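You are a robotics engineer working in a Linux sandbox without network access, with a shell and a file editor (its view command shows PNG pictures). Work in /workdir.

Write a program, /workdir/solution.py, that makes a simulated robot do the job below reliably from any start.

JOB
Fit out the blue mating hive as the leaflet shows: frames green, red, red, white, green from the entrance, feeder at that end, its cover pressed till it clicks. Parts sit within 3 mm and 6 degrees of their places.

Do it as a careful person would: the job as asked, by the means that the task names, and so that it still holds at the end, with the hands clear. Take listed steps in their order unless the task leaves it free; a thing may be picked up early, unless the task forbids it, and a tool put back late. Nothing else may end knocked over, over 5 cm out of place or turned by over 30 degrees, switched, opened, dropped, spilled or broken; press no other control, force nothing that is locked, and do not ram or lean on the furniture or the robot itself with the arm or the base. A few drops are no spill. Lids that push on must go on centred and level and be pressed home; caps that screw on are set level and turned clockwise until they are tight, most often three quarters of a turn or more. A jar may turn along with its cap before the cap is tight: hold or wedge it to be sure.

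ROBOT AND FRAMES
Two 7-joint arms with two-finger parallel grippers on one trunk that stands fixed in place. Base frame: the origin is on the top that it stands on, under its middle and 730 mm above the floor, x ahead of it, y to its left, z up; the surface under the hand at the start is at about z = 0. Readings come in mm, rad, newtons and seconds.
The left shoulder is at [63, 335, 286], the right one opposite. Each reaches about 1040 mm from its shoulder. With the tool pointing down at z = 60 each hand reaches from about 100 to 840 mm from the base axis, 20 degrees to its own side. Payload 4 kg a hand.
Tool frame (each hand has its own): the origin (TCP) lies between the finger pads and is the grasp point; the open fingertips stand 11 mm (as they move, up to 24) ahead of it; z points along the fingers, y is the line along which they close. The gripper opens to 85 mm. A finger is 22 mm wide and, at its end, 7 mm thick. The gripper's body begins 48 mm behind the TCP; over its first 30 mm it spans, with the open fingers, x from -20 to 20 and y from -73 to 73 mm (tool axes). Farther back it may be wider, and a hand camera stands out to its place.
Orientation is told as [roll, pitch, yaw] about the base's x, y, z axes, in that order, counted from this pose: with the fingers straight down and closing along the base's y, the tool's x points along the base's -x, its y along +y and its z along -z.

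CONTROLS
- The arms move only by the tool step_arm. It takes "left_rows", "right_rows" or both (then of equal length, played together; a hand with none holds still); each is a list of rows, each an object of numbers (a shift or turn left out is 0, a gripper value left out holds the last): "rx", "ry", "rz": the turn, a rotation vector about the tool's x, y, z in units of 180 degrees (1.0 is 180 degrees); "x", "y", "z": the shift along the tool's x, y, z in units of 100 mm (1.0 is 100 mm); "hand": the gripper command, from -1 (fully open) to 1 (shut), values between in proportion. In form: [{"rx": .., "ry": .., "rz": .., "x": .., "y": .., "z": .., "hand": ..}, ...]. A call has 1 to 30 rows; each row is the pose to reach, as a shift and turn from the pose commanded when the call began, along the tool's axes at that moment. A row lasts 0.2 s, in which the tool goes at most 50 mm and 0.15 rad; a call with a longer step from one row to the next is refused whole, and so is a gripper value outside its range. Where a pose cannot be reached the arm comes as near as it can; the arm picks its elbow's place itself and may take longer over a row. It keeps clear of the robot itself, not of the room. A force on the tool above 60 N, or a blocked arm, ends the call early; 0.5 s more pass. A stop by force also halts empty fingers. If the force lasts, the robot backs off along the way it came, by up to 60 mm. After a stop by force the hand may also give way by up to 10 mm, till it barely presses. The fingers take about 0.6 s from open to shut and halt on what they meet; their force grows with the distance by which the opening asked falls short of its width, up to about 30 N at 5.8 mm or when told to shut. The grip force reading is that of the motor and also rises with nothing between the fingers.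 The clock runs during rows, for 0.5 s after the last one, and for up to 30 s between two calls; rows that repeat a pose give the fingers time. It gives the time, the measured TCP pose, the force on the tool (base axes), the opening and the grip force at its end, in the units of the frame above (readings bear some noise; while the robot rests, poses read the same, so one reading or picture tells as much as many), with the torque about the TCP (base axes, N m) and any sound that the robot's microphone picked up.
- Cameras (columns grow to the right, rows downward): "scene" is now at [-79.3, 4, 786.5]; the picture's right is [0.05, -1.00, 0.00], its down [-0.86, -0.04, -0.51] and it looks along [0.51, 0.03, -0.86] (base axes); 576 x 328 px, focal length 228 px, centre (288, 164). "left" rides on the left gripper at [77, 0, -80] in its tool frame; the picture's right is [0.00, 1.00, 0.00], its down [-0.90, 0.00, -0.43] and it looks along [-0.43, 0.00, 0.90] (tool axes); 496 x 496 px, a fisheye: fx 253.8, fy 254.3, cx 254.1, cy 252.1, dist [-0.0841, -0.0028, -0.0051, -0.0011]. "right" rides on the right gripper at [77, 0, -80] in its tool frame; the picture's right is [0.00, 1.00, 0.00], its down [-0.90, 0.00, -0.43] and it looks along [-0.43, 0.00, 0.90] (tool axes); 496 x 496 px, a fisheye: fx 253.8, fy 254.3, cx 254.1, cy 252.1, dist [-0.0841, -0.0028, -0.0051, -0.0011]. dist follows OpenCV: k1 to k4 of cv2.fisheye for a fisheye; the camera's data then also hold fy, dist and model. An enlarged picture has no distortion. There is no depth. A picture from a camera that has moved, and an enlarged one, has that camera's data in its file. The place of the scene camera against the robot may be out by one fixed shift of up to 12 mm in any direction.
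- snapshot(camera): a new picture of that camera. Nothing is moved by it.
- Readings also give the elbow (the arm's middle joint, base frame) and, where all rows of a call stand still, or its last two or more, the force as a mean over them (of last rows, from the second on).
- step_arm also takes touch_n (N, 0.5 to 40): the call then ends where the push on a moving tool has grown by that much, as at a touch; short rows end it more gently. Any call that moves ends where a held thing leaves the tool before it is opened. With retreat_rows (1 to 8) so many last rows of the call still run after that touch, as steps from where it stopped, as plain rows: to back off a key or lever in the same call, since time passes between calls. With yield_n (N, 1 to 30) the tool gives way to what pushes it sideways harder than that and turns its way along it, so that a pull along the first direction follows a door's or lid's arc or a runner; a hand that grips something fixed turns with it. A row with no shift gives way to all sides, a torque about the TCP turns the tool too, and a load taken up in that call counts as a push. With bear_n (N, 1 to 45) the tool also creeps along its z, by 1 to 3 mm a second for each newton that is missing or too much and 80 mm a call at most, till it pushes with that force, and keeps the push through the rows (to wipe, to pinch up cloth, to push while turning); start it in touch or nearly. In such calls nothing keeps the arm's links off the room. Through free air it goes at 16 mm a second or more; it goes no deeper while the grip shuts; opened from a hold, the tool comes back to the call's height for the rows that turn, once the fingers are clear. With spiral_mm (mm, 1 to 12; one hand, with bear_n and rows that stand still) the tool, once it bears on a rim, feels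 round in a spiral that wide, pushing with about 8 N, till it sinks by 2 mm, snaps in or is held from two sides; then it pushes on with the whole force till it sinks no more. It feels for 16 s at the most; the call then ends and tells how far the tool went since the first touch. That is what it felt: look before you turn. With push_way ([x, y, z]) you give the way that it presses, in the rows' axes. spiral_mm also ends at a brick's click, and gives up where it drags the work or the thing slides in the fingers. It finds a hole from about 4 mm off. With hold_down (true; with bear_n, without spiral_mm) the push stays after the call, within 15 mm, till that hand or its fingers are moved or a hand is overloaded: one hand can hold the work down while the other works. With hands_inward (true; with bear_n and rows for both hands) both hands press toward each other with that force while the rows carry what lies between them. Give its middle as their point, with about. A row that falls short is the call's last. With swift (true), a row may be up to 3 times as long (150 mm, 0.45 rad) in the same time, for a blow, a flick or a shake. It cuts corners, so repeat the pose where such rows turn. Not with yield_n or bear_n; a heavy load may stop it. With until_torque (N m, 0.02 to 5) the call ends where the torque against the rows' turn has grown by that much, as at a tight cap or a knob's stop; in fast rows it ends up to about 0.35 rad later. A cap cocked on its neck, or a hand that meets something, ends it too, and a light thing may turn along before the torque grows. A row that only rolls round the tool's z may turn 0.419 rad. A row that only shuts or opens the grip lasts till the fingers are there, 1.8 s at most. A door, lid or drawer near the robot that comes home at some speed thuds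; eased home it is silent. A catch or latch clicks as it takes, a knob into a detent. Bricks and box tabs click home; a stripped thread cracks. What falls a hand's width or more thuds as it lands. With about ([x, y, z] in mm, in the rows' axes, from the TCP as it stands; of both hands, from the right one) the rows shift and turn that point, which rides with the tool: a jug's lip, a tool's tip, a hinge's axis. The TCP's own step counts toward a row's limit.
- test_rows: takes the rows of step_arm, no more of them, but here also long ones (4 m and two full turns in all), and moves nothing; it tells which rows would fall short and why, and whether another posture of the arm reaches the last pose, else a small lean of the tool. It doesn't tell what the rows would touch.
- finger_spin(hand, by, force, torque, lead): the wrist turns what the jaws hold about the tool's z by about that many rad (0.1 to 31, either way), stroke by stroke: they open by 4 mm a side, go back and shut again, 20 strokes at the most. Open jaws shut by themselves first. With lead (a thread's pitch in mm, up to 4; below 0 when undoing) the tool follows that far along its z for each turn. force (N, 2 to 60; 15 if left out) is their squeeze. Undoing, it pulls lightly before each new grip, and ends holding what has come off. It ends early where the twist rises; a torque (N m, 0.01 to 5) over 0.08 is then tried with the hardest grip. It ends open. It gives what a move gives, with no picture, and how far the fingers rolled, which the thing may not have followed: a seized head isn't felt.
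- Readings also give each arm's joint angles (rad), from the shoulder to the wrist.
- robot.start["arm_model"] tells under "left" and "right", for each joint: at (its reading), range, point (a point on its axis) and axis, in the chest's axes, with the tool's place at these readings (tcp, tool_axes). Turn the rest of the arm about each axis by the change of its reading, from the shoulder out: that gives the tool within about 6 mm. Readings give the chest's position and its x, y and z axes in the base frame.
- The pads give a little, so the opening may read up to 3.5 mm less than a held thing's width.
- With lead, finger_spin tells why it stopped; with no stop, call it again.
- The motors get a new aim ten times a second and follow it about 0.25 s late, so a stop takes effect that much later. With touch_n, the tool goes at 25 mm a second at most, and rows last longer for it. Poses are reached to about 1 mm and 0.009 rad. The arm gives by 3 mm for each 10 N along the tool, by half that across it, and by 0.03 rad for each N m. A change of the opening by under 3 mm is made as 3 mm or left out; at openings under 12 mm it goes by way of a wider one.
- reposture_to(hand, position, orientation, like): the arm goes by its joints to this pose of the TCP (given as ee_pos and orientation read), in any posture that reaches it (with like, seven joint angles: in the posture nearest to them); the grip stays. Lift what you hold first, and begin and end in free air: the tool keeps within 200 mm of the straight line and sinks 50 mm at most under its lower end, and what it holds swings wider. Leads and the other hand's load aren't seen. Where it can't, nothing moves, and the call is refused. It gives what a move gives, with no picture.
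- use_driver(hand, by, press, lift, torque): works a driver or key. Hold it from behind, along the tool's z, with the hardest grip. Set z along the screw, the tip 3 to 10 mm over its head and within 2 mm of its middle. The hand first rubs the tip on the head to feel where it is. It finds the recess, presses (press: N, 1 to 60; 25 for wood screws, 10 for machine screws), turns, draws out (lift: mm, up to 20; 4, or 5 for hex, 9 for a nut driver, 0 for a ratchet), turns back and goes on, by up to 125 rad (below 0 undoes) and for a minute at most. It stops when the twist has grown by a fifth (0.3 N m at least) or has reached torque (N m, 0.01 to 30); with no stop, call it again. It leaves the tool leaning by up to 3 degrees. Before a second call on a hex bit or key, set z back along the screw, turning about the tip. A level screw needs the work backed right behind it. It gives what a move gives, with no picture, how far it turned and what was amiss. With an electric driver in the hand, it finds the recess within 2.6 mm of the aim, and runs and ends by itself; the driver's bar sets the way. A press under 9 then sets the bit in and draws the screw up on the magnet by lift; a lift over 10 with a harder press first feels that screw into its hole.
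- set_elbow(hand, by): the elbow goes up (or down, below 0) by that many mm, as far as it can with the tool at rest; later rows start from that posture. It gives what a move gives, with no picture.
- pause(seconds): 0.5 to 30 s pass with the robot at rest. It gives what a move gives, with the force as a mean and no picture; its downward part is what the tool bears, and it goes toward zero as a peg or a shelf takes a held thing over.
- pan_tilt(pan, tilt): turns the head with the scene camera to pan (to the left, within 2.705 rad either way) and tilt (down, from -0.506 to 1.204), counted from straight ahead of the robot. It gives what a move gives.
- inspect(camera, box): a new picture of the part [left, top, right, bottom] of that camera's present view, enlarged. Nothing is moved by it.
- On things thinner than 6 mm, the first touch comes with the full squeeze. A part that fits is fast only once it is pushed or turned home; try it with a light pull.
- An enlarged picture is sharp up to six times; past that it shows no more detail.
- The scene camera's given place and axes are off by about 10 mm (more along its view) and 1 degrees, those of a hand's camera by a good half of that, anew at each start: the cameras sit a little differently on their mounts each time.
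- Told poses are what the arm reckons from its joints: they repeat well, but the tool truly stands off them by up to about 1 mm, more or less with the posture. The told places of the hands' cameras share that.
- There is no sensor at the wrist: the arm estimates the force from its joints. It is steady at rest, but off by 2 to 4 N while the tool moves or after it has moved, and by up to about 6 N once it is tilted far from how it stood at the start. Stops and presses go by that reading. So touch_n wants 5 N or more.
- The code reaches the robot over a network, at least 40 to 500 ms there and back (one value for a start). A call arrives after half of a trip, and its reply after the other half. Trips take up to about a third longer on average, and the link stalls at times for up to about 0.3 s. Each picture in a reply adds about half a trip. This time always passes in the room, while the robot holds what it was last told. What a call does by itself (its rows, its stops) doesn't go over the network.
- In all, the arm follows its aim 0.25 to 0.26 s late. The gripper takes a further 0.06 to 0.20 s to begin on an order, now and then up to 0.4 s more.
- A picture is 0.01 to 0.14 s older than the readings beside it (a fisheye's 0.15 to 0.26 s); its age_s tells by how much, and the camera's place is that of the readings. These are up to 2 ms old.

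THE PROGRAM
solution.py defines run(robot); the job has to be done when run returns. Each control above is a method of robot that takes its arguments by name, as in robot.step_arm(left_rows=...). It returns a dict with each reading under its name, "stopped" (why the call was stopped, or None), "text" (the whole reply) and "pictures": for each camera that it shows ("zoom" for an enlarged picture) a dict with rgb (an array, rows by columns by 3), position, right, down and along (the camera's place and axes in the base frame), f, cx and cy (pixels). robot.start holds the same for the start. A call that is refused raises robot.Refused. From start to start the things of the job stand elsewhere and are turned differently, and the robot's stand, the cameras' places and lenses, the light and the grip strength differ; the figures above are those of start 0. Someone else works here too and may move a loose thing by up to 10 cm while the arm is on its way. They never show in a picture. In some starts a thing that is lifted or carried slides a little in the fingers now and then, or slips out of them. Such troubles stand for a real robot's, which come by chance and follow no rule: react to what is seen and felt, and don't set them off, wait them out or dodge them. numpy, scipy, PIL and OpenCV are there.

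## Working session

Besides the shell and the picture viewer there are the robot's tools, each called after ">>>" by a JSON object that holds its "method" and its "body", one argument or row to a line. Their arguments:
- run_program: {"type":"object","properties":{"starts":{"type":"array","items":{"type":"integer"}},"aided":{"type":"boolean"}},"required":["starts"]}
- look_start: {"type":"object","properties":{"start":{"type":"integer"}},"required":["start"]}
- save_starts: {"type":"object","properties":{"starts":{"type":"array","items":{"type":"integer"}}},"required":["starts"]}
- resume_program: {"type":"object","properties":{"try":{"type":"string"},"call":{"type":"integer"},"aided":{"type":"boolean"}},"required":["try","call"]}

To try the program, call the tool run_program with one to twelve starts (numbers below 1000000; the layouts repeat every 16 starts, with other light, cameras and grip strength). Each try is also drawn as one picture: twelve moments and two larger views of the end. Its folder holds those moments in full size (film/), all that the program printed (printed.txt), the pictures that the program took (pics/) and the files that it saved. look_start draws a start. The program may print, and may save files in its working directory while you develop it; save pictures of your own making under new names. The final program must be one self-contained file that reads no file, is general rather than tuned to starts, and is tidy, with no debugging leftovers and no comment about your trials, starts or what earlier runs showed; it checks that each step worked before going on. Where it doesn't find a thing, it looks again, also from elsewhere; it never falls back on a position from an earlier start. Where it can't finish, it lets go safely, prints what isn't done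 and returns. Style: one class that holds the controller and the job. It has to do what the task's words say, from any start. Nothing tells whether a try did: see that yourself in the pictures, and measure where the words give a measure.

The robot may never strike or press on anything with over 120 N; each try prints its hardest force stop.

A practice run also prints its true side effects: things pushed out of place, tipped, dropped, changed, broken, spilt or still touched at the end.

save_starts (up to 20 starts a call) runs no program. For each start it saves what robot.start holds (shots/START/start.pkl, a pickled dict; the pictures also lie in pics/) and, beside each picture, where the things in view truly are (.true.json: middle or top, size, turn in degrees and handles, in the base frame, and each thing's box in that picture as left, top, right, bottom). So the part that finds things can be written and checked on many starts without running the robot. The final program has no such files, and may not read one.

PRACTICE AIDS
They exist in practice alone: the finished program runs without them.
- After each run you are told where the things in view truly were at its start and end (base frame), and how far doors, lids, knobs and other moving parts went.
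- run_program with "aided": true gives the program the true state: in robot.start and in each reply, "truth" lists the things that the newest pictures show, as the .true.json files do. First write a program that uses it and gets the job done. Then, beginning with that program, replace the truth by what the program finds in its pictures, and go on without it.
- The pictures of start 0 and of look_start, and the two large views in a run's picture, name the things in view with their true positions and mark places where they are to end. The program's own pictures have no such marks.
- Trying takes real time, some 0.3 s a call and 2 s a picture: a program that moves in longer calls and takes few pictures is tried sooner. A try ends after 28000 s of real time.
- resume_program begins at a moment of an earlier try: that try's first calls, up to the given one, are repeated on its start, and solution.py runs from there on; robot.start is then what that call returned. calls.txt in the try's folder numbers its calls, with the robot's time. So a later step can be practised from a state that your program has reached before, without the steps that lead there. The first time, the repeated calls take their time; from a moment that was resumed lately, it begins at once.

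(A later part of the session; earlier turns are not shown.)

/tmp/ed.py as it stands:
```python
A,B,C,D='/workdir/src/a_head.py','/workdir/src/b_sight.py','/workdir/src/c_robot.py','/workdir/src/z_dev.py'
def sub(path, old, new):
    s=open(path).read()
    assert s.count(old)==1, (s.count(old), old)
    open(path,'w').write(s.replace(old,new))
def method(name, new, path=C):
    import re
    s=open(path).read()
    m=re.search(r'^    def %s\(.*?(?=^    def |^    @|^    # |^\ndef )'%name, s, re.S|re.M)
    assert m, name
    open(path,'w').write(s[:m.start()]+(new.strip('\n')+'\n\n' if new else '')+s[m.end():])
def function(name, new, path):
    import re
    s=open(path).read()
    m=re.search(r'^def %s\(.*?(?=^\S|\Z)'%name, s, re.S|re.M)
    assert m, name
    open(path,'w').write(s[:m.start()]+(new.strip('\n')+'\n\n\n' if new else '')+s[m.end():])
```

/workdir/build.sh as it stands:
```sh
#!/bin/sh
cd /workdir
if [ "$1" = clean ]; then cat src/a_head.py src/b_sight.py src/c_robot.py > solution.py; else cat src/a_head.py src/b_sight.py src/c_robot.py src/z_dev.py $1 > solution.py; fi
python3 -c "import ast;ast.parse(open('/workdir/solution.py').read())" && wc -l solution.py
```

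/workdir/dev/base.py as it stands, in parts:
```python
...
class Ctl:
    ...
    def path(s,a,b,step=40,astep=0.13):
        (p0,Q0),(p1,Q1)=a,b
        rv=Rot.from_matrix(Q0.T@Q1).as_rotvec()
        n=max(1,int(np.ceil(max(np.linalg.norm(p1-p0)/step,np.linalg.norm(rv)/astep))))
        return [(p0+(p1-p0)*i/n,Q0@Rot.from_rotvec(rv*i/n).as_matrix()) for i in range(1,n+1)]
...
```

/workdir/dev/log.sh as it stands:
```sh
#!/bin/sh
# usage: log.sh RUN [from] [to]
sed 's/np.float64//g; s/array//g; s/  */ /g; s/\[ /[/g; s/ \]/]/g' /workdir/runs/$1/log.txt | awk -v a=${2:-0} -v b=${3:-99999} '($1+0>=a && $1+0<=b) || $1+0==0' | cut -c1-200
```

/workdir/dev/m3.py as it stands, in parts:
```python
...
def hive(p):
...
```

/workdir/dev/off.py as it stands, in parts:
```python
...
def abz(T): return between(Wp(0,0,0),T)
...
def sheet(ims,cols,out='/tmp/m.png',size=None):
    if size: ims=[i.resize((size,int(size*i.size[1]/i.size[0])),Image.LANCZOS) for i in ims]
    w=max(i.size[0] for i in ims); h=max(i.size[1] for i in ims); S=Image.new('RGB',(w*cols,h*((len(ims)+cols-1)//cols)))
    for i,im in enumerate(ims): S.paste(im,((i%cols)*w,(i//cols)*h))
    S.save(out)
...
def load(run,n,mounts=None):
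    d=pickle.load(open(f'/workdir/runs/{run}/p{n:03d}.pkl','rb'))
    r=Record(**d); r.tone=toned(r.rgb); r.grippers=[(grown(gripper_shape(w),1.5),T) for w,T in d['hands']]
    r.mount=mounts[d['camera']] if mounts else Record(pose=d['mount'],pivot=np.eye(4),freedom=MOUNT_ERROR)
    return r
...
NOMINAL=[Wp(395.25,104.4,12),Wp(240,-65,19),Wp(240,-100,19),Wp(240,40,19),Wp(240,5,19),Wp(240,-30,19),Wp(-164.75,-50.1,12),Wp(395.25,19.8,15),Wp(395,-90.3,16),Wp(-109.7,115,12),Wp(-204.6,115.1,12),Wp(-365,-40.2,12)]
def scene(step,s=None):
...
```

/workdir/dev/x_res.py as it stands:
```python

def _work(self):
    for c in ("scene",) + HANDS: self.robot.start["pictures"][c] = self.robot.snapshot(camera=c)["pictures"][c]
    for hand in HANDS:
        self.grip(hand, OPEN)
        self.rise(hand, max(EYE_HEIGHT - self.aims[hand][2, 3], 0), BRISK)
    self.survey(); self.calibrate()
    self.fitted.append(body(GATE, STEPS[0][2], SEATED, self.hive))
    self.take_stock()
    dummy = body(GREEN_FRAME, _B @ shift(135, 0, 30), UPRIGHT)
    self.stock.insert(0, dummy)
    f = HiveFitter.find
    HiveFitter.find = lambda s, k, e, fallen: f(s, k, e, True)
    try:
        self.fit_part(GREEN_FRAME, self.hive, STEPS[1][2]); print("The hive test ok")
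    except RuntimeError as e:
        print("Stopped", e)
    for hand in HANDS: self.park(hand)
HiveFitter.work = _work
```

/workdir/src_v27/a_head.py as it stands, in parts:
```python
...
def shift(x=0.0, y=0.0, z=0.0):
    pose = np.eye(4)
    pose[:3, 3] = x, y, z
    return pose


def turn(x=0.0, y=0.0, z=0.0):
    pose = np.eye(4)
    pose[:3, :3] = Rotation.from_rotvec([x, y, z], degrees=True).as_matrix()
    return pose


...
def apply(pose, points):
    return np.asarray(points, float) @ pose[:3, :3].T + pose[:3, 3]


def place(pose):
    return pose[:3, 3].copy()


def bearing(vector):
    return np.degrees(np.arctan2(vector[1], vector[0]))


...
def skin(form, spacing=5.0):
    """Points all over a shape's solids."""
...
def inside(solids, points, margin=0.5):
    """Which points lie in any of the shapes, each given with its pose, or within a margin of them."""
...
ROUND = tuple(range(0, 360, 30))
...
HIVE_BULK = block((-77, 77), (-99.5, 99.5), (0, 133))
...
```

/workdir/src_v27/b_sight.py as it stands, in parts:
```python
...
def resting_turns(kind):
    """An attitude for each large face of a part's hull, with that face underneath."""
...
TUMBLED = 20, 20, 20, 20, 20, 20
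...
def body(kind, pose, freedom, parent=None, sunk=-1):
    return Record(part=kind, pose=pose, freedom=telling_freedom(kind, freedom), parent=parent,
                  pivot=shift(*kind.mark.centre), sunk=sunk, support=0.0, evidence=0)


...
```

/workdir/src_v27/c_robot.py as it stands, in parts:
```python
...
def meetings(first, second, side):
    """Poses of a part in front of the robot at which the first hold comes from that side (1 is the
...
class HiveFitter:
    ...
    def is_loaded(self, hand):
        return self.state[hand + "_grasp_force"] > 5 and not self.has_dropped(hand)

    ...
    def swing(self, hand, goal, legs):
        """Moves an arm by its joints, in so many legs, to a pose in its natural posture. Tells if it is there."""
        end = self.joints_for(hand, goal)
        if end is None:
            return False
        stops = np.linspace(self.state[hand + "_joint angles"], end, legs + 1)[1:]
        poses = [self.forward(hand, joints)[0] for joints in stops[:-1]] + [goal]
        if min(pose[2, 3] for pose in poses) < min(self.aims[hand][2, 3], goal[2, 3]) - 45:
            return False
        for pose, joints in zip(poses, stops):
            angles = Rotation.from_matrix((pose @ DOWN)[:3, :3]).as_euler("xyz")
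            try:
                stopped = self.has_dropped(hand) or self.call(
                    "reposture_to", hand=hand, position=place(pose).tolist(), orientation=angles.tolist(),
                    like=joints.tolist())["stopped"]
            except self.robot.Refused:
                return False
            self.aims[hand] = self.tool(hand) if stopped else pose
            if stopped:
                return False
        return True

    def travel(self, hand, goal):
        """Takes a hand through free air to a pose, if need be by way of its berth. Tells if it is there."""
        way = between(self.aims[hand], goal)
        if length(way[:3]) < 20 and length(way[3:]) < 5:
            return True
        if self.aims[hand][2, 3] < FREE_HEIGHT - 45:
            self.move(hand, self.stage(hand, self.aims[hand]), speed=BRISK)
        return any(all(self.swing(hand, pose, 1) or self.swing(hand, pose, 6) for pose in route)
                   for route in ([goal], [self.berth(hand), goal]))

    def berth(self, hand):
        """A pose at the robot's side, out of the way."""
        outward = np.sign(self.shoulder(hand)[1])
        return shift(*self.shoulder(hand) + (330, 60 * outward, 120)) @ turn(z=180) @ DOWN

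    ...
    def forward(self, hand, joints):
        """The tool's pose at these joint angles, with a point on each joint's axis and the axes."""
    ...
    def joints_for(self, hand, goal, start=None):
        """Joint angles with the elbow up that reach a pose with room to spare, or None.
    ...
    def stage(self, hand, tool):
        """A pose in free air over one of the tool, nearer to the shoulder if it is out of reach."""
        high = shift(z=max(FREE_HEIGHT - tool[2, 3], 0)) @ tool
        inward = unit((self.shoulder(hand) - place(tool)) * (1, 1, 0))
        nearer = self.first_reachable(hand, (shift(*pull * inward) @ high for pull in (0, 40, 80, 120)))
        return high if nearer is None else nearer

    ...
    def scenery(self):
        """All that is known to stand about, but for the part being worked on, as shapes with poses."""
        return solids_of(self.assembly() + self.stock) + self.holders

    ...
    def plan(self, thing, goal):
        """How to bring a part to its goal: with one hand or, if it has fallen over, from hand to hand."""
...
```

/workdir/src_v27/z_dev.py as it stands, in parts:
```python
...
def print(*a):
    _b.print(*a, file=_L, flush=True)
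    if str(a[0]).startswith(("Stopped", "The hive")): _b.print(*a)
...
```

```bash
cd /workdir && cat > dev/sink.py <<'E'
exec(open('/workdir/dev/off.py').read())
step=int(sys.argv[1]); N=int(sys.argv[2]); rng=np.random.default_rng(2)
s,k,goal=scene(step); RT=resting_turns(k); pts=skin(k.shape,3); obst=s.scenery()+[(HIVE_BULK,s.hive.pose)]
def dip(h,a,b):
    j0,j1=s.joints_for(h,a),s.joints_for(h,b)
    if j0 is None or j1 is None: return 999
    return min(a[2,3],b[2,3])-min(s.forward(h,j)[0][2,3] for j in np.linspace(j0,j1,13))
def both(h,a,b): return round(dip(h,a,b)),round(max(dip(h,a,s.berth(h)),dip(h,s.berth(h),b)))
n=0
while n<N:
    i=rng.integers(len(RT)); T=np.eye(4); T[:3,:3]=(Rotation.from_rotvec(Z*rng.uniform(0,6.283))*RT[i]).as_matrix()
    c=place(NOMINAL[step])+(place(goal)-place(NOMINAL[step]))*rng.uniform(0,.3)+rng.normal(size=3)*70
    P=apply(T,pts); T=shift(*(c-P.mean(0))[:2],12-P[:,2].min())@T; ab=abz(shift(*apply(T,pts).mean(0)))
    if inside(obst,apply(T,pts),.5).any() or abs(ab[1])>200 or abs(ab[0])>450: continue
    if k.twins==ROUND and abs(T[2,2])<.98: T=T@turn(z=bearing(T[2]))
    t=body(k,T,TUMBLED)
    try: p=s.plan(t,goal)
    except RuntimeError: continue
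    if not p.relay: continue
    n+=1; q=p.relay; a=s.stage(p.hand,p.up@p.hold)
    print(k.name,[both(p.hand,a,m@p.hold) for m in q.meetings[:3]],'|',None if q.relay else [both(q.hand,m@q.hold,s.stage(q.hand,q.over@q.hold)) for m in q.meetings[:3]],flush=True)
E
(python3 dev/sink.py 0 8 > /tmp/s0 & python3 dev/sink.py 1 10 > /tmp/s1 & python3 dev/sink.py 7 6 > /tmp/s7; wait); cat /tmp/s0 /tmp/s1 /tmp/s7
```

```text
entrance gate [(127, 0), (126, 0), (125, 0)] | [(33, 1), (35, 0), (21, 0)]
entrance gate [(0, 0), (1, 0), (2, 0)] | [(0, 0), (2, 0), (0, 0)]
entrance gate [(51, 24), (52, 16), (53, 16)] | [(43, 4), (43, 0), (42, 0)]
entrance gate [(0, 0), (0, 0), (0, 0)] | [(2, 0), (7, 0), (0, 0)]
entrance gate [(45, 0), (45, 0), (47, 0)] | None
entrance gate [(2, 0), (10, 0), (19, 0)] | [(8, 0), (12, 0), (2, 0)]
entrance gate [(58, 4), (52, 0), (58, 6)] | [(53, 7), (50, 0), (53, 7)]
entrance gate [(41, 0), (51, 0), (56, 0)] | [(0, 0), (0, 0), (0, 0)]
green frame [(0, 12), (0, 8), (0, 8)] | [(3, 0), (7, 0), (0, 0)]
green frame [(0, 0), (7, 0), (10, 0)] | [(0, 0), (3, 0), (0, 0)]
green frame [(0, 8), (0, 9), (0, 13)] | [(1, 0), (5, 0), (0, 0)]
green frame [(59, 19), (55, 7), (60, 19)] | [(53, 7), (50, 0), (53, 7)]
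green frame [(0, 8), (0, 9), (0, 13)] | [(1, 0), (5, 0), (0, 0)]
green frame [(0, 8), (4, 9), (7, 13)] | [(1, 0), (5, 0), (0, 0)]
green frame [(0, 8), (0, 9), (2, 13)] | [(1, 0), (5, 0), (0, 0)]
green frame [(0, 8), (0, 9), (0, 13)] | [(1, 0), (5, 0), (0, 0)]
green frame [(0, 14), (0, 14), (0, 17)] | [(1, 0), (5, 0), (0, 0)]
green frame [(56, 19), (48, 7), (56, 19)] | [(53, 7), (50, 0), (53, 7)]
queen cage [(57, 14), (53, 5), (57, 14)] | [(36, 35), (26, 6), (53, 7)]
queen cage [(57, 14), (54, 5), (57, 14)] | [(36, 35), (26, 6), (53, 7)]
queen cage [(1, 0), (8, 0), (0, 0)] | None
queen cage [(0, 0), (8, 0), (11, 0)] | [(3, 0), (7, 0), (0, 0)]
queen cage [(0, 0), (2, 0), (0, 0)] | None
queen cage [(4, 0), (8, 0), (2, 0)] | None
```

```bash
cd /workdir && cat > /tmp/e1.py <<'E'
exec(open('/tmp/ed.py').read())
sub(C,'''        if min(pose[2, 3] for pose in poses) < min(self.aims[hand][2, 3], goal[2, 3]) - 45:
            return False
''','''        dip = min(self.aims[hand][2, 3], goal[2, 3]) - min(pose[2, 3] for pose in poses)
        if dip > (25 if self.is_loaded(hand) else 45):
            return False
''')
sub(C,'''        return any(all(self.swing(hand, pose, 1) or self.swing(hand, pose, 6) for pose in route)
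''','''        counts = (6,) if self.is_loaded(hand) else (1, 6)
        return any(all(any(self.swing(hand, pose, legs) for legs in counts) for pose in route)
''')
E
python3 /tmp/e1.py; ./build.sh dev/x_res.py
```

```text
1658 solution.py
```

>>> {"method": "resume_program", "body": {
  "try": "026_start47",
  "call": 93
}}

```text
start 47: the program ran to its end; ended at 732 s after 133 calls; force stops 0; side effects: none; picture: runs/030_start47/film.png
truly, at the start (base frame, mm): entrance gate middle [819.0, -234.0, 57.0], turned 135.0 degrees; foundation frame middle [580.0, -254.0, 69.0], turned 135.0 degrees; brood frame middle [654.0, -180.0, 69.0], turned 135.0 degrees; brood frame middle [555.0, -279.0, 69.0], turned 135.0 degrees; honey store frame middle [629.0, -205.0, 69.0], turned 135.0 degrees; foundation frame middle [605.0, -230.0, 69.0], turned 135.0 degrees; crown board middle [304.0, 43.0, 25.0], turned 135.0 degrees; queen cage middle [750.0, -304.0, 47.0], turned 135.0 degrees; syrup feeder middle [672.0, -382.0, 35.0], turned 135.0 degrees; bee guard middle [460.0, 120.0, 25.0], turned 135.0 degrees; hive roof middle [170.0, 191.0, 64.0], turned 135.0 degrees; feeder cover middle [392.0, 188.0, 22.0], turned 135.0 degrees; mating hive middle [460.0, -77.0, 79.0], turned 135.0 degrees; hive board middle [456.0, -39.0, 60.0], turned 135.0 degrees; hive leaflet middle [364.0, -482.0, 133.0], turned 127.0 degrees
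truly, at the end (base frame, mm): entrance gate middle [531.0, -6.0, 67.0], turned 136.0 degrees; foundation frame middle [580.0, -254.0, 69.0], turned 135.0 degrees; brood frame middle [654.0, -180.0, 69.0], turned 135.0 degrees; brood frame middle [555.0, -279.0, 69.0], turned 135.0 degrees; honey store frame middle [629.0, -205.0, 69.0], turned 135.0 degrees; foundation frame middle [500.0, -40.0, 87.0], turned -44.0 degrees; crown board middle [304.0, 43.0, 25.0], turned 135.0 degrees; queen cage middle [750.0, -304.0, 47.0], turned 135.0 degrees; syrup feeder middle [672.0, -382.0, 35.0], turned 135.0 degrees; bee guard middle [460.0, 120.0, 25.0], turned 135.0 degrees; hive roof middle [170.0, 191.0, 64.0], turned 135.0 degrees; feeder cover middle [392.0, 188.0, 22.0], turned 135.0 degrees; hive leaflet middle [364.0, -482.0, 133.0], turned 127.0 degrees
solution.py:854: UserWarning: Gimbal lock detected. Setting third angle to zero since it is not possible to uniquely determine all angles.
  return any(all(any(self.swing(hand, pose, legs) for legs in counts) for pose in route)
The hive test ok
```

```bash
cd /workdir && sh dev/log.sh 030_start47 420 | grep -v "views\|align" | cut -c1-190 | tail -24; cat dev/x_drop.py
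```

```text
 458.9 sighting green frame right [36, 38, 40] at [135. 0.] [((0.63), 32), ((0.57), 15)] [286.13 -65.81 22.45 0. 0.02 179.19]
 540.1 sighting green frame right [48, 50, 52] at [197.22 -65.59] [((0.82), 270), ((0.81), 266), ((0.81), 266)] [183.38 -135.78 113.46 0.7 179.94 0.38]
 592.6 FOUND green frame #58 [48, 50, 52, 54, 56, 58] fallen sup 0.82 ev 559 [183.64 -135.84 113.22 -179.95 0.85 -0.26] cpu 56
 592.6 plan right RELAY pinch [3, 0] tool yaw 134 slant 0.2 up [183.64 -135.84 185.22] over [30.23 30.38 171.54 -0.03 0.1 179.68] cpu 3
 612.1 take #65 True 0.83 [183.77 -135.8 113.03 179.98 -0.9 0.19] 11.9 31.9
 657.2 take #89 True 0.90 [34.17 -70.85 337.66 -104.58 42.15 98.84] 18.2 32.3
 665.4 HAND OVER #92 True
 698.3 watch #111 True sup 0.83 0.88 hive [31.4 -38.99 12.82 0.51] rel [1.72 67.78 160.93 -0.89 -0.45 178.75] slide [0.86 0.23 -1.73 -0.67 0.33 0.35]
 708.1 watch #117 True sup 0.97 0.91 hive [31.51 -39.3 13.21 0.4] rel [-1.54 70.18 47.46 -0.22 0.5 -179.71] slide [-0. 0.05 0.16 -0.14 -0.21 -0.05]
 714.3 #120 step_arm {} stopped in row 11 (left hand): TOUCH []
 714.3 feel left 8.2 [-0.1, 0.2, 1.6]
 714.3 insert #120 True [-0.15 69.71 28.26 0.07 0.04 -179.83]
 721.6 watch #127 True sup 0.89 0.69 hive [31.36 -39.34 13.18 0.31] rel [-1.38 71.59 27.2 1.42 1.15 -179.72] slide 
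 721.6 CONFIRM #127 green frame True
The hive test ok
cpu 123.15984965999999 calls 130

# practice harness: lets each part fall once, somewhere on its way
_SALT = 3
_ONLY = list(range(12))
_DROP = [1, 3, 5, 6, 8, 9, 10, 11]
_move0, _bring0, _fit_part0 = HiveFitter.move, HiveFitter.bring, HiveFitter.fit_part
_D.left = None
def _move1(s, h, *goals, **k):
    if _D.left is not None and len(goals) == 1:
        d = length(place(goals[0]) - place(s.aims[h]))
        if d > _D.left:
            share, _D.left = _D.left / d, None
            _move0(s, h, blend(s.aims[h], goals[0], share), **k)
            print(_t(), "DROP at", _ab(s.tool(h) @ _D.thing.grip)[:3])
            keep = s.last_held
            s.grip(h, s.opening(h) + 10); s.call("pause", seconds=1); s.grip(h, 0)
            s.last_held = keep
            return False
        _D.left -= d
    return _move0(s, h, *goals, **k)
def _bring1(s, thing, plan, *a):
    if _D.armed:
        _D.armed = False; _D.thing = thing
        total = length(place(plan.up) - place(thing.pose)), length(place(plan.over) - place(plan.up))
        _D.left = _D.rng.uniform(45, total[0] + (0.25 if _D.rng.random() < .7 else 0.9) * total[1])
    return _bring0(s, thing, plan, *a)
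def _fit_part1(s, kind, taker, seat):
    i = _D.step; _D.step += 1
    if i == 0: _D.rng = np.random.default_rng([_SALT] + [int(abs(v)) for v in s.robot.start["left_ee_pos"]])
    if i > max(_ONLY): raise RuntimeError("harness done")
    if i not in _ONLY: return
    _D.armed = i in _DROP
    try: _fit_part0(s, kind, taker, seat)
    except RuntimeError as e:
        print(_t(), "NOTE FAILED", e)
        if kind in (CROWN, FEEDER): raise
    if i == max(_ONLY): raise RuntimeError("harness done")
HiveFitter.move, HiveFitter.bring, HiveFitter.fit_part = _move1, _bring1, _fit_part1
```

```bash
cd /workdir && sed -i 's/^_SALT = .*/_SALT = 4/; s/^_DROP = .*/_DROP = [0, 2, 4, 7]/; s/^_ONLY = .*/_ONLY = list(range(8))/' dev/x_drop.py && ./build.sh dev/x_drop.py
```

```text
1677 solution.py
```

>>> {"method": "run_program", "body": {
  "starts": [36,37,38,41,43,44]
}}

```text
start 36: the program ran to its end; ended at 1309 s after 513 calls; force stops 0; side effects: none; picture: runs/031_start36/film.png
truly, at the start (base frame, mm): entrance gate middle [819.0, -234.0, 57.0], turned 135.0 degrees; foundation frame middle [580.0, -255.0, 69.0], turned 135.0 degrees; brood frame middle [654.0, -180.0, 69.0], turned 135.0 degrees; brood frame middle [555.0, -279.0, 69.0], turned 135.0 degrees; honey store frame middle [629.0, -205.0, 69.0], turned 135.0 degrees; foundation frame middle [605.0, -230.0, 69.0], turned 135.0 degrees; crown board middle [304.0, 42.0, 25.0], turned 135.0 degrees; queen cage middle [750.0, -304.0, 47.0], turned 135.0 degrees; syrup feeder middle [672.0, -382.0, 35.0], turned 135.0 degrees; bee guard middle [460.0, 120.0, 25.0], turned 135.0 degrees; hive roof middle [170.0, 191.0, 64.0], turned 135.0 degrees; feeder cover middle [392.0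, 187.0, 22.0], turned 135.0 degrees; mating hive middle [460.0, -78.0, 79.0], turned 135.0 degrees; hive leaflet middle [423.0, -454.0, 133.0], turned 139.0 degrees; hive board middle [456.0, -39.0, 60.0], turned 135.0 degrees
truly, at the end (base frame, mm): foundation frame middle [400.0, -138.0, 87.0], turned 135.0 degrees; brood frame middle [474.0, -64.0, 87.0], turned 135.0 degrees; brood frame middle [449.0, -88.0, 87.0], turned 135.0 degrees; honey store frame middle [424.0, -112.0, 87.0], turned 135.0 degrees; foundation frame middle [498.0, -39.0, 87.0], turned 135.0 degrees; crown board middle [449.0, -89.0, 150.0], turned 135.0 degrees; queen cage middle [412.0, -126.0, 126.0], turned -77.0 degrees; syrup feeder middle [672.0, -382.0, 35.0], turned 135.0 degrees; bee guard middle [460.0, 120.0, 25.0], turned 135.0 degrees; hive roof middle [170.0, 191.0, 64.0], turned 135.0 degrees; feeder cover middle [392.0, 187.0, 22.0], turned 135.0 degrees; hive leaflet middle [423.0, -454.0, 133.0], turned 139.0 degrees
Stopped, as harness done. Not fitted: feeder, bee guard, feeder cover, roof.

start 37: the program ran to its end; ended at 1450 s after 502 calls; force stops 0; side effects: none; picture: runs/031_start37/film.png
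truly, at the start (base frame, mm): entrance gate middle [819.0, -234.0, 57.0], turned 135.0 degrees; foundation frame middle [580.0, -254.0, 69.0], turned 135.0 degrees; brood frame middle [654.0, -180.0, 69.0], turned 135.0 degrees; brood frame middle [555.0, -279.0, 69.0], turned 135.0 degrees; honey store frame middle [629.0, -205.0, 69.0], turned 135.0 degrees; foundation frame middle [605.0, -230.0, 69.0], turned 135.0 degrees; crown board middle [304.0, 43.0, 25.0], turned 135.0 degrees; queen cage middle [750.0, -304.0, 47.0], turned 135.0 degrees; syrup feeder middle [672.0, -382.0, 35.0], turned 135.0 degrees; bee guard middle [460.0, 120.0, 25.0], turned 135.0 degrees; hive roof middle [170.0, 191.0, 64.0], turned 135.0 degrees; feeder cover middle [392.0, 188.0, 22.0], turned 135.0 degrees; mating hive middle [460.0, -77.0, 79.0], turned 135.0 degrees; hive board middle [456.0, -39.0, 60.0], turned 135.0 degrees; hive leaflet middle [355.0, -499.0, 133.0], turned 147.0 degrees
truly, at the end (base frame, mm): entrance gate middle [531.0, -6.0, 67.0], turned 135.0 degrees; foundation frame middle [499.0, -39.0, 87.0], turned 135.0 degrees; brood frame middle [450.0, -88.0, 87.0], turned 135.0 degrees; brood frame middle [475.0, -64.0, 87.0], turned 135.0 degrees; honey store frame middle [425.0, -114.0, 87.0], turned 135.0 degrees; foundation frame middle [400.0, -138.0, 87.0], turned 135.0 degrees; crown board middle [449.0, -88.0, 150.0], turned 135.0 degrees; queen cage middle [412.0, -125.0, 126.0], turned -165.0 degrees; syrup feeder middle [672.0, -383.0, 35.0], turned 135.0 degrees; bee guard middle [460.0, 120.0, 25.0], turned 135.0 degrees; hive roof middle [170.0, 191.0, 64.0], turned 135.0 degrees; feeder cover middle [392.0, 187.0, 22.0], turned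 135.0 degrees; hive leaflet middle [355.0, -499.0, 133.0], turned 147.0 degrees
Stopped, as harness done. Not fitted: feeder, bee guard, feeder cover, roof.

start 38: the program ran to its end; ended at 1276 s after 487 calls; force stops 0; side effects: none; picture: runs/031_start38/film.png
truly, at the start (base frame, mm): entrance gate middle [819.0, -234.0, 57.0], turned 135.0 degrees; foundation frame middle [580.0, -254.0, 69.0], turned 135.0 degrees; brood frame middle [654.0, -180.0, 69.0], turned 135.0 degrees; brood frame middle [555.0, -279.0, 69.0], turned 135.0 degrees; honey store frame middle [629.0, -205.0, 69.0], turned 135.0 degrees; foundation frame middle [605.0, -230.0, 69.0], turned 135.0 degrees; crown board middle [304.0, 43.0, 25.0], turned 135.0 degrees; queen cage middle [750.0, -304.0, 47.0], turned 135.0 degrees; syrup feeder middle [672.0, -382.0, 35.0], turned 135.0 degrees; bee guard middle [460.0, 120.0, 25.0], turned 135.0 degrees; hive roof middle [170.0, 191.0, 64.0], turned 135.0 degrees; feeder cover middle [392.0, 188.0, 22.0], turned 135.0 degrees; mating hive middle [460.0, -77.0, 79.0], turned 135.0 degrees; hive leaflet middle [471.0, -485.0, 133.0], turned 136.0 degrees; hive board middle [456.0, -39.0, 60.0], turned 135.0 degrees
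truly, at the end (base frame, mm): foundation frame middle [400.0, -138.0, 87.0], turned 135.0 degrees; brood frame middle [450.0, -88.0, 87.0], turned 135.0 degrees; brood frame middle [474.0, -63.0, 87.0], turned 135.0 degrees; honey store frame middle [425.0, -113.0, 87.0], turned 135.0 degrees; foundation frame middle [499.0, -38.0, 87.0], turned 135.0 degrees; crown board middle [449.0, -88.0, 150.0], turned 135.0 degrees; queen cage middle [411.0, -125.0, 126.0], turned 133.0 degrees; syrup feeder middle [672.0, -382.0, 35.0], turned 135.0 degrees; bee guard middle [460.0, 120.0, 25.0], turned 135.0 degrees; hive roof middle [170.0, 191.0, 64.0], turned 135.0 degrees; feeder cover middle [392.0, 188.0, 22.0], turned 135.0 degrees; hive leaflet middle [471.0, -485.0, 133.0], turned 136.0 degrees
Stopped, as harness done. Not fitted: feeder, bee guard, feeder cover, roof.

start 41: the program ran to its end; ended at 1749 s after 621 calls; force stops 0; side effects: none; picture: runs/031_start41/film.png
truly, at the start (base frame, mm): entrance gate middle [819.0, -234.0, 57.0], turned 135.0 degrees; foundation frame middle [580.0, -254.0, 69.0], turned 135.0 degrees; brood frame middle [654.0, -180.0, 69.0], turned 135.0 degrees; brood frame middle [555.0, -279.0, 69.0], turned 135.0 degrees; honey store frame middle [629.0, -205.0, 69.0], turned 135.0 degrees; foundation frame middle [605.0, -230.0, 69.0], turned 135.0 degrees; crown board middle [304.0, 43.0, 25.0], turned 135.0 degrees; queen cage middle [750.0, -304.0, 47.0], turned 135.0 degrees; syrup feeder middle [672.0, -382.0, 35.0], turned 135.0 degrees; bee guard middle [460.0, 120.0, 25.0], turned 135.0 degrees; hive roof middle [170.0, 191.0, 64.0], turned 135.0 degrees; feeder cover middle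 [392.0, 188.0, 22.0], turned 135.0 degrees; mating hive middle [460.0, -77.0, 79.0], turned 135.0 degrees; hive leaflet middle [443.0, -518.0, 133.0], turned 137.0 degrees; hive board middle [456.0, -39.0, 60.0], turned 135.0 degrees
truly, at the end (base frame, mm): entrance gate middle [531.0, -7.0, 67.0], turned 135.0 degrees; foundation frame middle [399.0, -137.0, 87.0], turned 135.0 degrees; brood frame middle [449.0, -89.0, 87.0], turned 135.0 degrees; brood frame middle [474.0, -63.0, 87.0], turned 135.0 degrees; honey store frame middle [425.0, -113.0, 87.0], turned 135.0 degrees; foundation frame middle [498.0, -39.0, 87.0], turned 135.0 degrees; crown board middle [449.0, -88.0, 150.0], turned 135.0 degrees; queen cage middle [411.0, -125.0, 126.0], turned 120.0 degrees; syrup feeder middle [672.0, -382.0, 35.0], turned 135.0 degrees; bee guard middle [460.0, 120.0, 25.0], turned 135.0 degrees; hive roof middle [170.0, 191.0, 64.0], turned 135.0 degrees; feeder cover middle [392.0, 187.0, 22.0], turned 135.0 degrees; hive leaflet middle [443.0, -518.0, 133.0], turned 137.0 degrees
Stopped, as harness done. Not fitted: feeder, bee guard, feeder cover, roof.

start 43: the program ran to its end; ended at 1252 s after 489 calls; force stops 0; side effects: none; picture: runs/031_start43/film.png
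truly, at the start (base frame, mm): entrance gate middle [819.0, -234.0, 57.0], turned 135.0 degrees; foundation frame middle [580.0, -255.0, 69.0], turned 135.0 degrees; brood frame middle [654.0, -180.0, 69.0], turned 135.0 degrees; brood frame middle [555.0, -279.0, 69.0], turned 135.0 degrees; honey store frame middle [629.0, -205.0, 69.0], turned 135.0 degrees; foundation frame middle [605.0, -230.0, 69.0], turned 135.0 degrees; crown board middle [304.0, 42.0, 25.0], turned 135.0 degrees; queen cage middle [750.0, -304.0, 47.0], turned 135.0 degrees; syrup feeder middle [672.0, -382.0, 35.0], turned 135.0 degrees; bee guard middle [460.0, 120.0, 25.0], turned 135.0 degrees; hive roof middle [170.0, 191.0, 64.0], turned 135.0 degrees; feeder cover middle [392.0, 187.0, 22.0], turned 135.0 degrees; mating hive middle [460.0, -78.0, 79.0], turned 135.0 degrees; hive leaflet middle [397.0, -507.0, 133.0], turned 140.0 degrees; hive board middle [456.0, -39.0, 60.0], turned 135.0 degrees
truly, at the end (base frame, mm): foundation frame middle [399.0, -138.0, 87.0], turned 135.0 degrees; brood frame middle [474.0, -63.0, 87.0], turned 135.0 degrees; honey store frame middle [425.0, -113.0, 87.0], turned 135.0 degrees; foundation frame middle [499.0, -39.0, 87.0], turned 135.0 degrees; crown board middle [449.0, -88.0, 150.0], turned 135.0 degrees; queen cage middle [412.0, -125.0, 126.0], turned 138.0 degrees; syrup feeder middle [672.0, -382.0, 35.0], turned 135.0 degrees; bee guard middle [460.0, 120.0, 25.0], turned 135.0 degrees; hive roof middle [170.0, 191.0, 64.0], turned 135.0 degrees; feeder cover middle [392.0, 187.0, 22.0], turned 135.0 degrees; hive leaflet middle [397.0, -507.0, 133.0], turned 140.0 degrees
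Stopped, as harness done. Not fitted: feeder, bee guard, feeder cover, roof.

start 44: the program ran to its end; ended at 1921 s after 614 calls; force stops 0; side effects: none; picture: runs/031_start44/film.png
truly, at the start (base frame, mm): entrance gate middle [819.0, -234.0, 57.0], turned 135.0 degrees; foundation frame middle [580.0, -254.0, 69.0], turned 135.0 degrees; brood frame middle [654.0, -180.0, 69.0], turned 135.0 degrees; brood frame middle [555.0, -279.0, 69.0], turned 135.0 degrees; honey store frame middle [629.0, -205.0, 69.0], turned 135.0 degrees; foundation frame middle [605.0, -230.0, 69.0], turned 135.0 degrees; crown board middle [304.0, 43.0, 25.0], turned 135.0 degrees; queen cage middle [750.0, -304.0, 47.0], turned 135.0 degrees; syrup feeder middle [672.0, -382.0, 35.0], turned 135.0 degrees; bee guard middle [460.0, 120.0, 25.0], turned 135.0 degrees; hive roof middle [170.0, 191.0, 64.0], turned 135.0 degrees; feeder cover middle [392.0, 188.0, 22.0], turned 135.0 degrees; hive leaflet middle [417.0, -474.0, 133.0], turned 128.0 degrees; mating hive middle [460.0, -77.0, 79.0], turned 135.0 degrees; hive board middle [456.0, -39.0, 60.0], turned 135.0 degrees
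truly, at the end (base frame, mm): entrance gate middle [754.0, -163.0, 17.0], turned 44.0 degrees; foundation frame middle [400.0, -138.0, 87.0], turned 135.0 degrees; brood frame middle [475.0, -63.0, 87.0], turned 135.0 degrees; brood frame middle [450.0, -88.0, 87.0], turned 135.0 degrees; honey store frame middle [424.0, -113.0, 87.0], turned 135.0 degrees; foundation frame middle [499.0, -39.0, 87.0], turned 135.0 degrees; crown board middle [449.0, -88.0, 150.0], turned 135.0 degrees; queen cage middle [412.0, -125.0, 126.0], turned -166.0 degrees; syrup feeder middle [672.0, -382.0, 35.0], turned 135.0 degrees; bee guard middle [460.0, 120.0, 25.0], turned 135.0 degrees; hive roof middle [170.0, 191.0, 64.0], turned 135.0 degrees; feeder cover middle [392.0, 188.0, 22.0], turned 135.0 degrees; hive leaflet middle [417.0, -474.0, 133.0], turned 128.0 degrees
Stopped, as harness done. Not fitted: queen cage, feeder, bee guard, feeder cover, roof.
```

```bash
cd /workdir && python3 dev/anom.py 031 | grep -v "refused\|TRAVEL\|MOVE SHORT\|insert #\|MISSING\|thud\|^.......cpu\|fitted out\|harness done\|left the tool\|DROP at" | cut -c1-135
```

```text
== 031_start36
entran 172.0 FOUND entrance gate #41 [39, 41] sup 0.96 ev 180 [395.27 105.73 11.63 -0.01 -0.01 0.18] cpu 6 after 3 looks
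entran 281.0 FOUND entrance gate #69 [61, 63, 65, 67, 69] fallen sup 0.93 ev 632 [335.11 129.17 15.84 -56.68 -50.86 72.3] cpu 28 after 
entran 281.0 plan right RELAY pinch [5, 0] tool yaw -51 slant 10.2 up [335.11 129.17 87.84] over [29.91 68.4 171.26 -0.01 -0.02 0.01] c
entran 354.2 HAND OVER #98 True
red fr 594.9 FOUND red frame #203 [193, 195, 197, 199, 201, 203] fallen sup 0.96 ev 602 [239.55 42.39 20.48 0.95 0.02 0.02] cpu 34 afte
white  861.2 FOUND white frame #305 [295, 297, 299, 301, 303, 305] fallen sup 0.94 ev 614 [239.25 5.81 20.4 0.06 -0.12 -0.2] cpu 38 aft
queen  1184.3 FOUND queen cage #452 [442, 444, 446, 448, 450, 452] fallen sup 0.90 ev 294 [374.91 -26.51 16.04 -46.7 -73.9 -52.26] cpu 
queen  1184.3 plan right RELAY pinch [1, 0] tool yaw -110 slant 36.4 up [374.91 -26.51 88.04] over [30.25 -92.43 187.49 -0.04 -0.07 -0.
queen  1256.5 HAND OVER #481 True
== 031_start37
entran 187.3 FOUND entrance gate #41 [39, 41] sup 0.95 ev 176 [396.26 105.94 11.03 -0.02 -0.02 0.19] cpu 5 after 3 looks
entran 304.5 FOUND entrance gate #67 [61, 63, 65, 67] fallen sup 0.90 ev 331 [389.71 126.03 16.81 -78.33 -17.73 20.93] cpu 27 after 2 l
entran 304.5 plan right RELAY pinch [1, 0] tool yaw -110 slant 25.2 up [389.71 126.03 88.81] over [30.37 68.29 170.78 -0. -0.05 -0.1] c
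entran 389.2 HAND OVER #96 True
red fr 655.4 FOUND red frame #196 [186, 188, 190, 192, 194, 196] fallen sup 0.94 ev 558 [243.28 -99.43 19.37 0.09 -0.25 -0.17] cpu 34 a
white  952.6 FOUND white frame #299 [289, 291, 293, 295, 297, 299] fallen sup 0.88 ev 731 [206.78 -10.11 93.62 61.76 2.02 167.57] cpu 3
queen  1313.6 FOUND queen cage #441 [431, 433, 435, 437, 439, 441] fallen sup 0.80 ev 189 [397.39 -17.56 17.28 32.27 -79.46 35.85] cpu 
queen  1313.6 plan right RELAY pinch [2, 0] tool yaw 179 slant 6.0 up [397.39 -17.56 89.28] over [29.92 -92.03 187.12 -0.04 -0.11 -0.1]
queen  1388.9 HAND OVER #470 True
queen  1410.8 watch #483 True sup 0.61 0.93 hive [30.47 -39.86 11.94 -0.19] rel [0.18 -54.21 175.14 -1.68 -0.34 -0.17] slide [0.26 -0.0
== 031_start38
entran 287.6 FOUND entrance gate #67 [59, 61, 63, 65, 67] fallen sup 0.92 ev 667 [350.33 132.95 14.39 -54.08 -54.95 78.36] cpu 26 after
entran 287.6 plan right RELAY pinch [7, 0] tool yaw -44 slant 10.1 up [350.33 132.95 86.39] over [30.31 68.76 170.08 -0.04 -0.02 -0.35]
entran 362.8 HAND OVER #96 True
red fr 605.4 FOUND red frame #200 [190, 192, 194, 196, 198, 200] fallen sup 0.88 ev 417 [243.29 -100.76 18.92 -0.35 1.42 179.45] cpu 35
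white  873.4 FOUND white frame #306 [296, 298, 300, 302, 304, 306] fallen sup 0.90 ev 501 [239.75 5.53 19.47 -0.1 -0.03 179.28] cpu 38 
queen  1203.2 FOUND queen cage #452 [442, 444, 446, 448, 450, 452] fallen sup 0.89 ev 364 [254.32 -22.7 11.82 0.45 -0.13 -177.53] cpu 2
== 031_start41
entran 296.2 FOUND entrance gate #69 [59, 61, 63, 65, 67, 69] fallen sup 0.89 ev 660 [292.89 132.72 16.09 -52.45 -57.84 82.32] cpu 38 a
entran 296.2 plan right RELAY pinch [1, 0] tool yaw -39 slant 4.7 up [292.89 132.72 88.09] over [30.28 67.57 171.21 0. -0.03 -0.04] cpu
entran 380.1 HAND OVER #98 True
entran 429.0 CONFIRM #131 entrance gate False
entran 517.9 FOUND entrance gate #145 [135, 137, 139, 141, 143, 145] fallen sup 0.88 ev 394 [29.56 58.9 23.46 -2.23 -0.21 -0.07] cpu 26
entran 561.8 watch #166 True sup 0.58 0.87 hive [29.92 -40.96 13.67 0.11] rel [-0.15 100.8 55.11 0.11 0.34 -0.26] slide [0.02 0.39 -0.6
red fr 801.4 FOUND red frame #251 [241, 243, 245, 247, 249, 251] fallen sup 0.85 ev 454 [238.76 -97.81 20.95 1.8 -0.1 -0.08] cpu 35 aft
white  1101.5 FOUND white frame #358 [348, 350, 352, 354, 356, 358] fallen sup 0.87 ev 609 [180.37 -20.53 74.69 118.54 -1.95 133.54] cp
white  1101.5 plan right RELAY pinch [1, 0] tool yaw -137 slant 6.8 up [180.37 -20.53 146.69] over [30.34 -75.38 171.47 0.06 0.18 179.9
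white  1176.3 HAND OVER #386 True
white  1231.5 CONFIRM #427 white frame False
white  1316.4 FOUND white frame #441 [431, 433, 435, 437, 439, 441] fallen sup 0.74 ev 328 [29.99 -76.29 39.02 -0.26 0.96 179.76] cpu 3
queen  1679.2 FOUND queen cage #587 [577, 579, 581, 583, 585, 587] fallen sup 0.89 ev 315 [81.15 -76.63 145.38 0.69 -0.94 -15.01] cpu 2
== 031_start43
entran 164.1 FOUND entrance gate #41 [39, 41] sup 0.93 ev 171 [395.63 104.76 9.17 -0.04 -0.02 0.37] cpu 5 after 3 looks
entran 270.2 FOUND entrance gate #70 [62, 64, 66, 68, 70] fallen sup 0.87 ev 530 [309.89 102. 10.63 29.91 -0.24 -0.93] cpu 23 after 2 l
red fr 529.9 FOUND red frame #173 [163, 165, 167, 169, 171, 173] fallen sup 0.86 ev 504 [239.35 -100.98 19.08 0.04 -0.57 -179.85] cpu 3
white  803.7 FOUND white frame #283 [273, 275, 277, 279, 281, 283] fallen sup 0.93 ev 568 [240.99 5.49 19.35 0.13 0.82 -179.92] cpu 37 
crown  983.1 take #374 False 0.67 [-165.36 -49.76 12.06 -0. 0.01 0.07] 26.5 0.1
queen  1168.0 FOUND queen cage #448 [438, 440, 442, 444, 446, 448] fallen sup 0.91 ev 356 [370.86 13.46 11.44 0.1 -0.15 56.11] cpu 23 a
queen  1231.8 watch #479 True sup 0.84 0.98 hive [30. -40.69 11.83 0.18] rel [-0.25 -51.99 82.23 0.51 0.49 59.78] slide [-0.03 -0.07 3.
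== 031_start44
       168.3 survey [43, 44, 45, 46, 47, 48]
entran 211.6 FOUND entrance gate #64 [62, 64] sup 0.92 ev 159 [394.82 105.74 13.21 -0.02 -0.01 0.08] cpu 8 after 9 looks
entran 413.9 FOUND entrance gate #107 [97, 99, 101, 103, 105, 107] fallen sup 0.69 ev 65 [182.81 16.87 54.93 -96.18 51.1 -89.45] cpu 64
entran 413.9 NOTE FAILED the entrance gate lies where no hand can take it
red fr 608.4 FOUND red frame #180 [170, 172, 174, 176, 178, 180] fallen sup 0.97 ev 446 [244.24 42.08 22.02 -0.39 -1.41 179.59] cpu 33 
white  1008.6 survey [301, 302, 303, 304, 305, 306]
white  1386.6 FOUND white frame #359 [349, 351, 353, 355, 357, 359] fallen sup 0.91 ev 698 [184.99 -22.79 70.66 -105.49 26.62 -123.12] 
white  1386.6 plan right RELAY pinch [1, 0] tool yaw -139 slant 9.7 up [184.99 -22.79 142.66] over [29.91 -74.27 173.13 0.11 -0.05 -179
white  1450.8 HAND OVER #387 True
queen  1734.6 FOUND queen cage #531 [521, 523, 525, 527, 529, 531] fallen sup 0.79 ev 289 [352.44 -19.34 21.45 -79.56 -56.95 -85.1] cpu
queen  1734.6 plan right RELAYRELAY pinch [8, 1, 0] tool yaw -63 slant 15.5 up [352.44 -19.34 93.45] over [30.62 -91.81 189.5 -0. -0.1 
queen  1826.0 HAND OVER #560 True
queen  1866.7 HAND OVER #578 True
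```

```bash
cd /workdir && sh dev/log.sh 031_start44 150 415 | grep -v "align\|stock\|refused" | cut -c1-170; sh dev/log.sh 031_start41 405 430 | grep "watch\|insert" | cut -c1-150;  sh dev/log.sh 031_start41 1200 1232 | grep "watch\|insert\|spiral" | cut -c1-150; cat > /tmp/v.py <<'E'
exec(open('/workdir/dev/off.py').read())
r='031_start44'
import os
ns=[n for n in range(75,100) if os.path.exists(f'runs/{r}/p{n:03d}.pkl')]; print(ns)
sheet([Image.fromarray(load(r,n).rgb) for n in ns[-8:]],4,size=400)
E
python3 /tmp/v.py
```

```text
 154.1 views right [383.04 116.44 104.39] [37] 
 162.7 views right [202.65 -41.55 106.72] [39] 
 165.1 views right [207. -204.34 103.46] [41] 
 168.3 survey [43, 44, 45, 46, 47, 48]
 173.7 views right [-31.82 23.33 103.15] [50] 
 179.5 views left [-222.74 214.25 103.15] [53] 
 186.5 views right [-335.88 2.12 103.15] [56] 
 195.5 views left [-53.03 -280.72 103.15] [59] 
 202.6 views right [335.88 9.19 103.15] [62] 
 202.6 sighting entrance gate right [62] at [335.88 9.19] [((0.92), 76)] [394.86 105.54 13.77 -0.01 -0.01 -0.22]
 211.6 views right [394.91 120.05 101.77] [64] 
 211.6 FOUND entrance gate #64 [62, 64] sup 0.92 ev 159 [394.82 105.74 13.21 -0.02 -0.01 0.08] cpu 8
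 211.6 plan right pinch [0] tool yaw -135 slant 16.0 up [350.16 100.22 82.08] over [29.85 68.62 82.08 -0.04 -0.02 0.07] cpu 1
 231.9 take #72 True 0.91 [394.74 105.01 13.94 -0.03 -0.02 -0.01] 14.0 32.3
 237.2 DROP at [233.52 88.7 81.61]
 240.8 insert #78 False [203.93 128.18 66.63 0.18 -0. -0.08]
 240.8 MOVE SHORT right [0. 0. 0. 0. -0. 0.] [0.25, 0.798, 0.014, 1.112, -0.183, 1.0, 0.621] [2.0, -1.8, 0.2]
 272.7 views right [233.49 103.16 70.] [85, 87, 89] 
 272.7 sighting entrance gate right [85, 87, 89] at [233.49 103.16] [((0.67), 109), ((0.59), 43), ((0.56), 32)] [176.89 -28.9 122.36 -61.89 74.7 -60.55]
 329.2 views right [264.63 -25.74 106.68] [91, 93, 95] 
 356.6 views right [193.08 -41.62 70.] [97, 99, 101] 
 356.6 sighting entrance gate right [97, 99, 101] at [193.08 -41.62] [((0.75), 41), ((0.71), 37), ((0.62), 20)] [308.01 19.21 45.81 -88.93 -49.92 95.92]
 413.9 views right [219.62 9.31 39.17] [103, 105, 107] 
 413.9 FOUND entrance gate #107 [97, 99, 101, 103, 105, 107] fallen sup 0.69 ev 65 [182.81 16.87 54.93 -96.18 51.1 -89.45] cpu 64
 413.9 NOTE FAILED the entrance gate lies where no hand can take it
Stopped, as harness done. Not fitted: queen cage, feeder, bee guard, feeder cover, roof.
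cpu 539.0386545880001 calls 614
 407.8 watch #117 True sup 0.83 0.79 hive [30.61 -41.78 13.87 -0.1] rel [-0.06 102.44 54.51 1.44 0.29 -0.32] slide [-0.1 0.48 -1.31 0.36 1.3 0.13]
 412.0 watch #121 True sup 0.80 0.79 hive [30.55 -41.77 14.13 -0.12] rel [-0.38 101.12 54.75 0.61 0.32 0.12] slide [-0.23 0.12 -0.02 0.01 0.15 -0.03]
 420.7 insert #124 True [-0.2 99.83 10.21 0.1 0.15 0.24]
 429.0 watch #131 True sup 0.87 0.62 hive [30.69 -41.82 14.68 -0.06] rel [-0.35 101.92 8.46 -0.9 0.15 0.02] slide 
1206.1 watch #405 True sup 0.96 0.83 hive [29.73 -41.23 13.2 -0.03] rel [0.81 -36.28 47.59 -1.01 0.06 179.97] slide [-0.18 -0.05 0.49 -1.16 -0.21 -0.1
1209.7 watch #409 True sup 0.96 0.89 hive [30.24 -41.66 13. 0.03] rel [-0.87 -37.07 48.15 -1.21 0.37 179.94] slide [-0.08 -0.1 -0.26 -0.89 -0.06 -0.03
1213.4 watch #413 True sup 0.98 0.85 hive [29.78 -41.38 12.97 -0.04] rel [0.52 -35.06 47.94 0.13 0.03 -179.97] slide [0.26 0.05 -0.17 -0.07 0.22 -0.]
1217.1 watch #417 True sup 0.98 0.87 hive [29.6 -41.45 12.89 -0.04] rel [-0.65 -34.6 48.49 0.09 0.23 -179.96] slide [0.07 -0.03 0.25 0.08 -0.25 0.05]
1224.3 insert #420 True [-0.1 -35.23 25.08 -0.2 0.06 179.98]
1231.5 watch #427 True sup 0.91 0.96 hive [30. -41.45 12.99 -0.01] rel [2.87 -38.36 27.71 -1.91 -1.94 179.51] slide 
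[85, 87, 89, 91, 93, 95, 97, 99]
```

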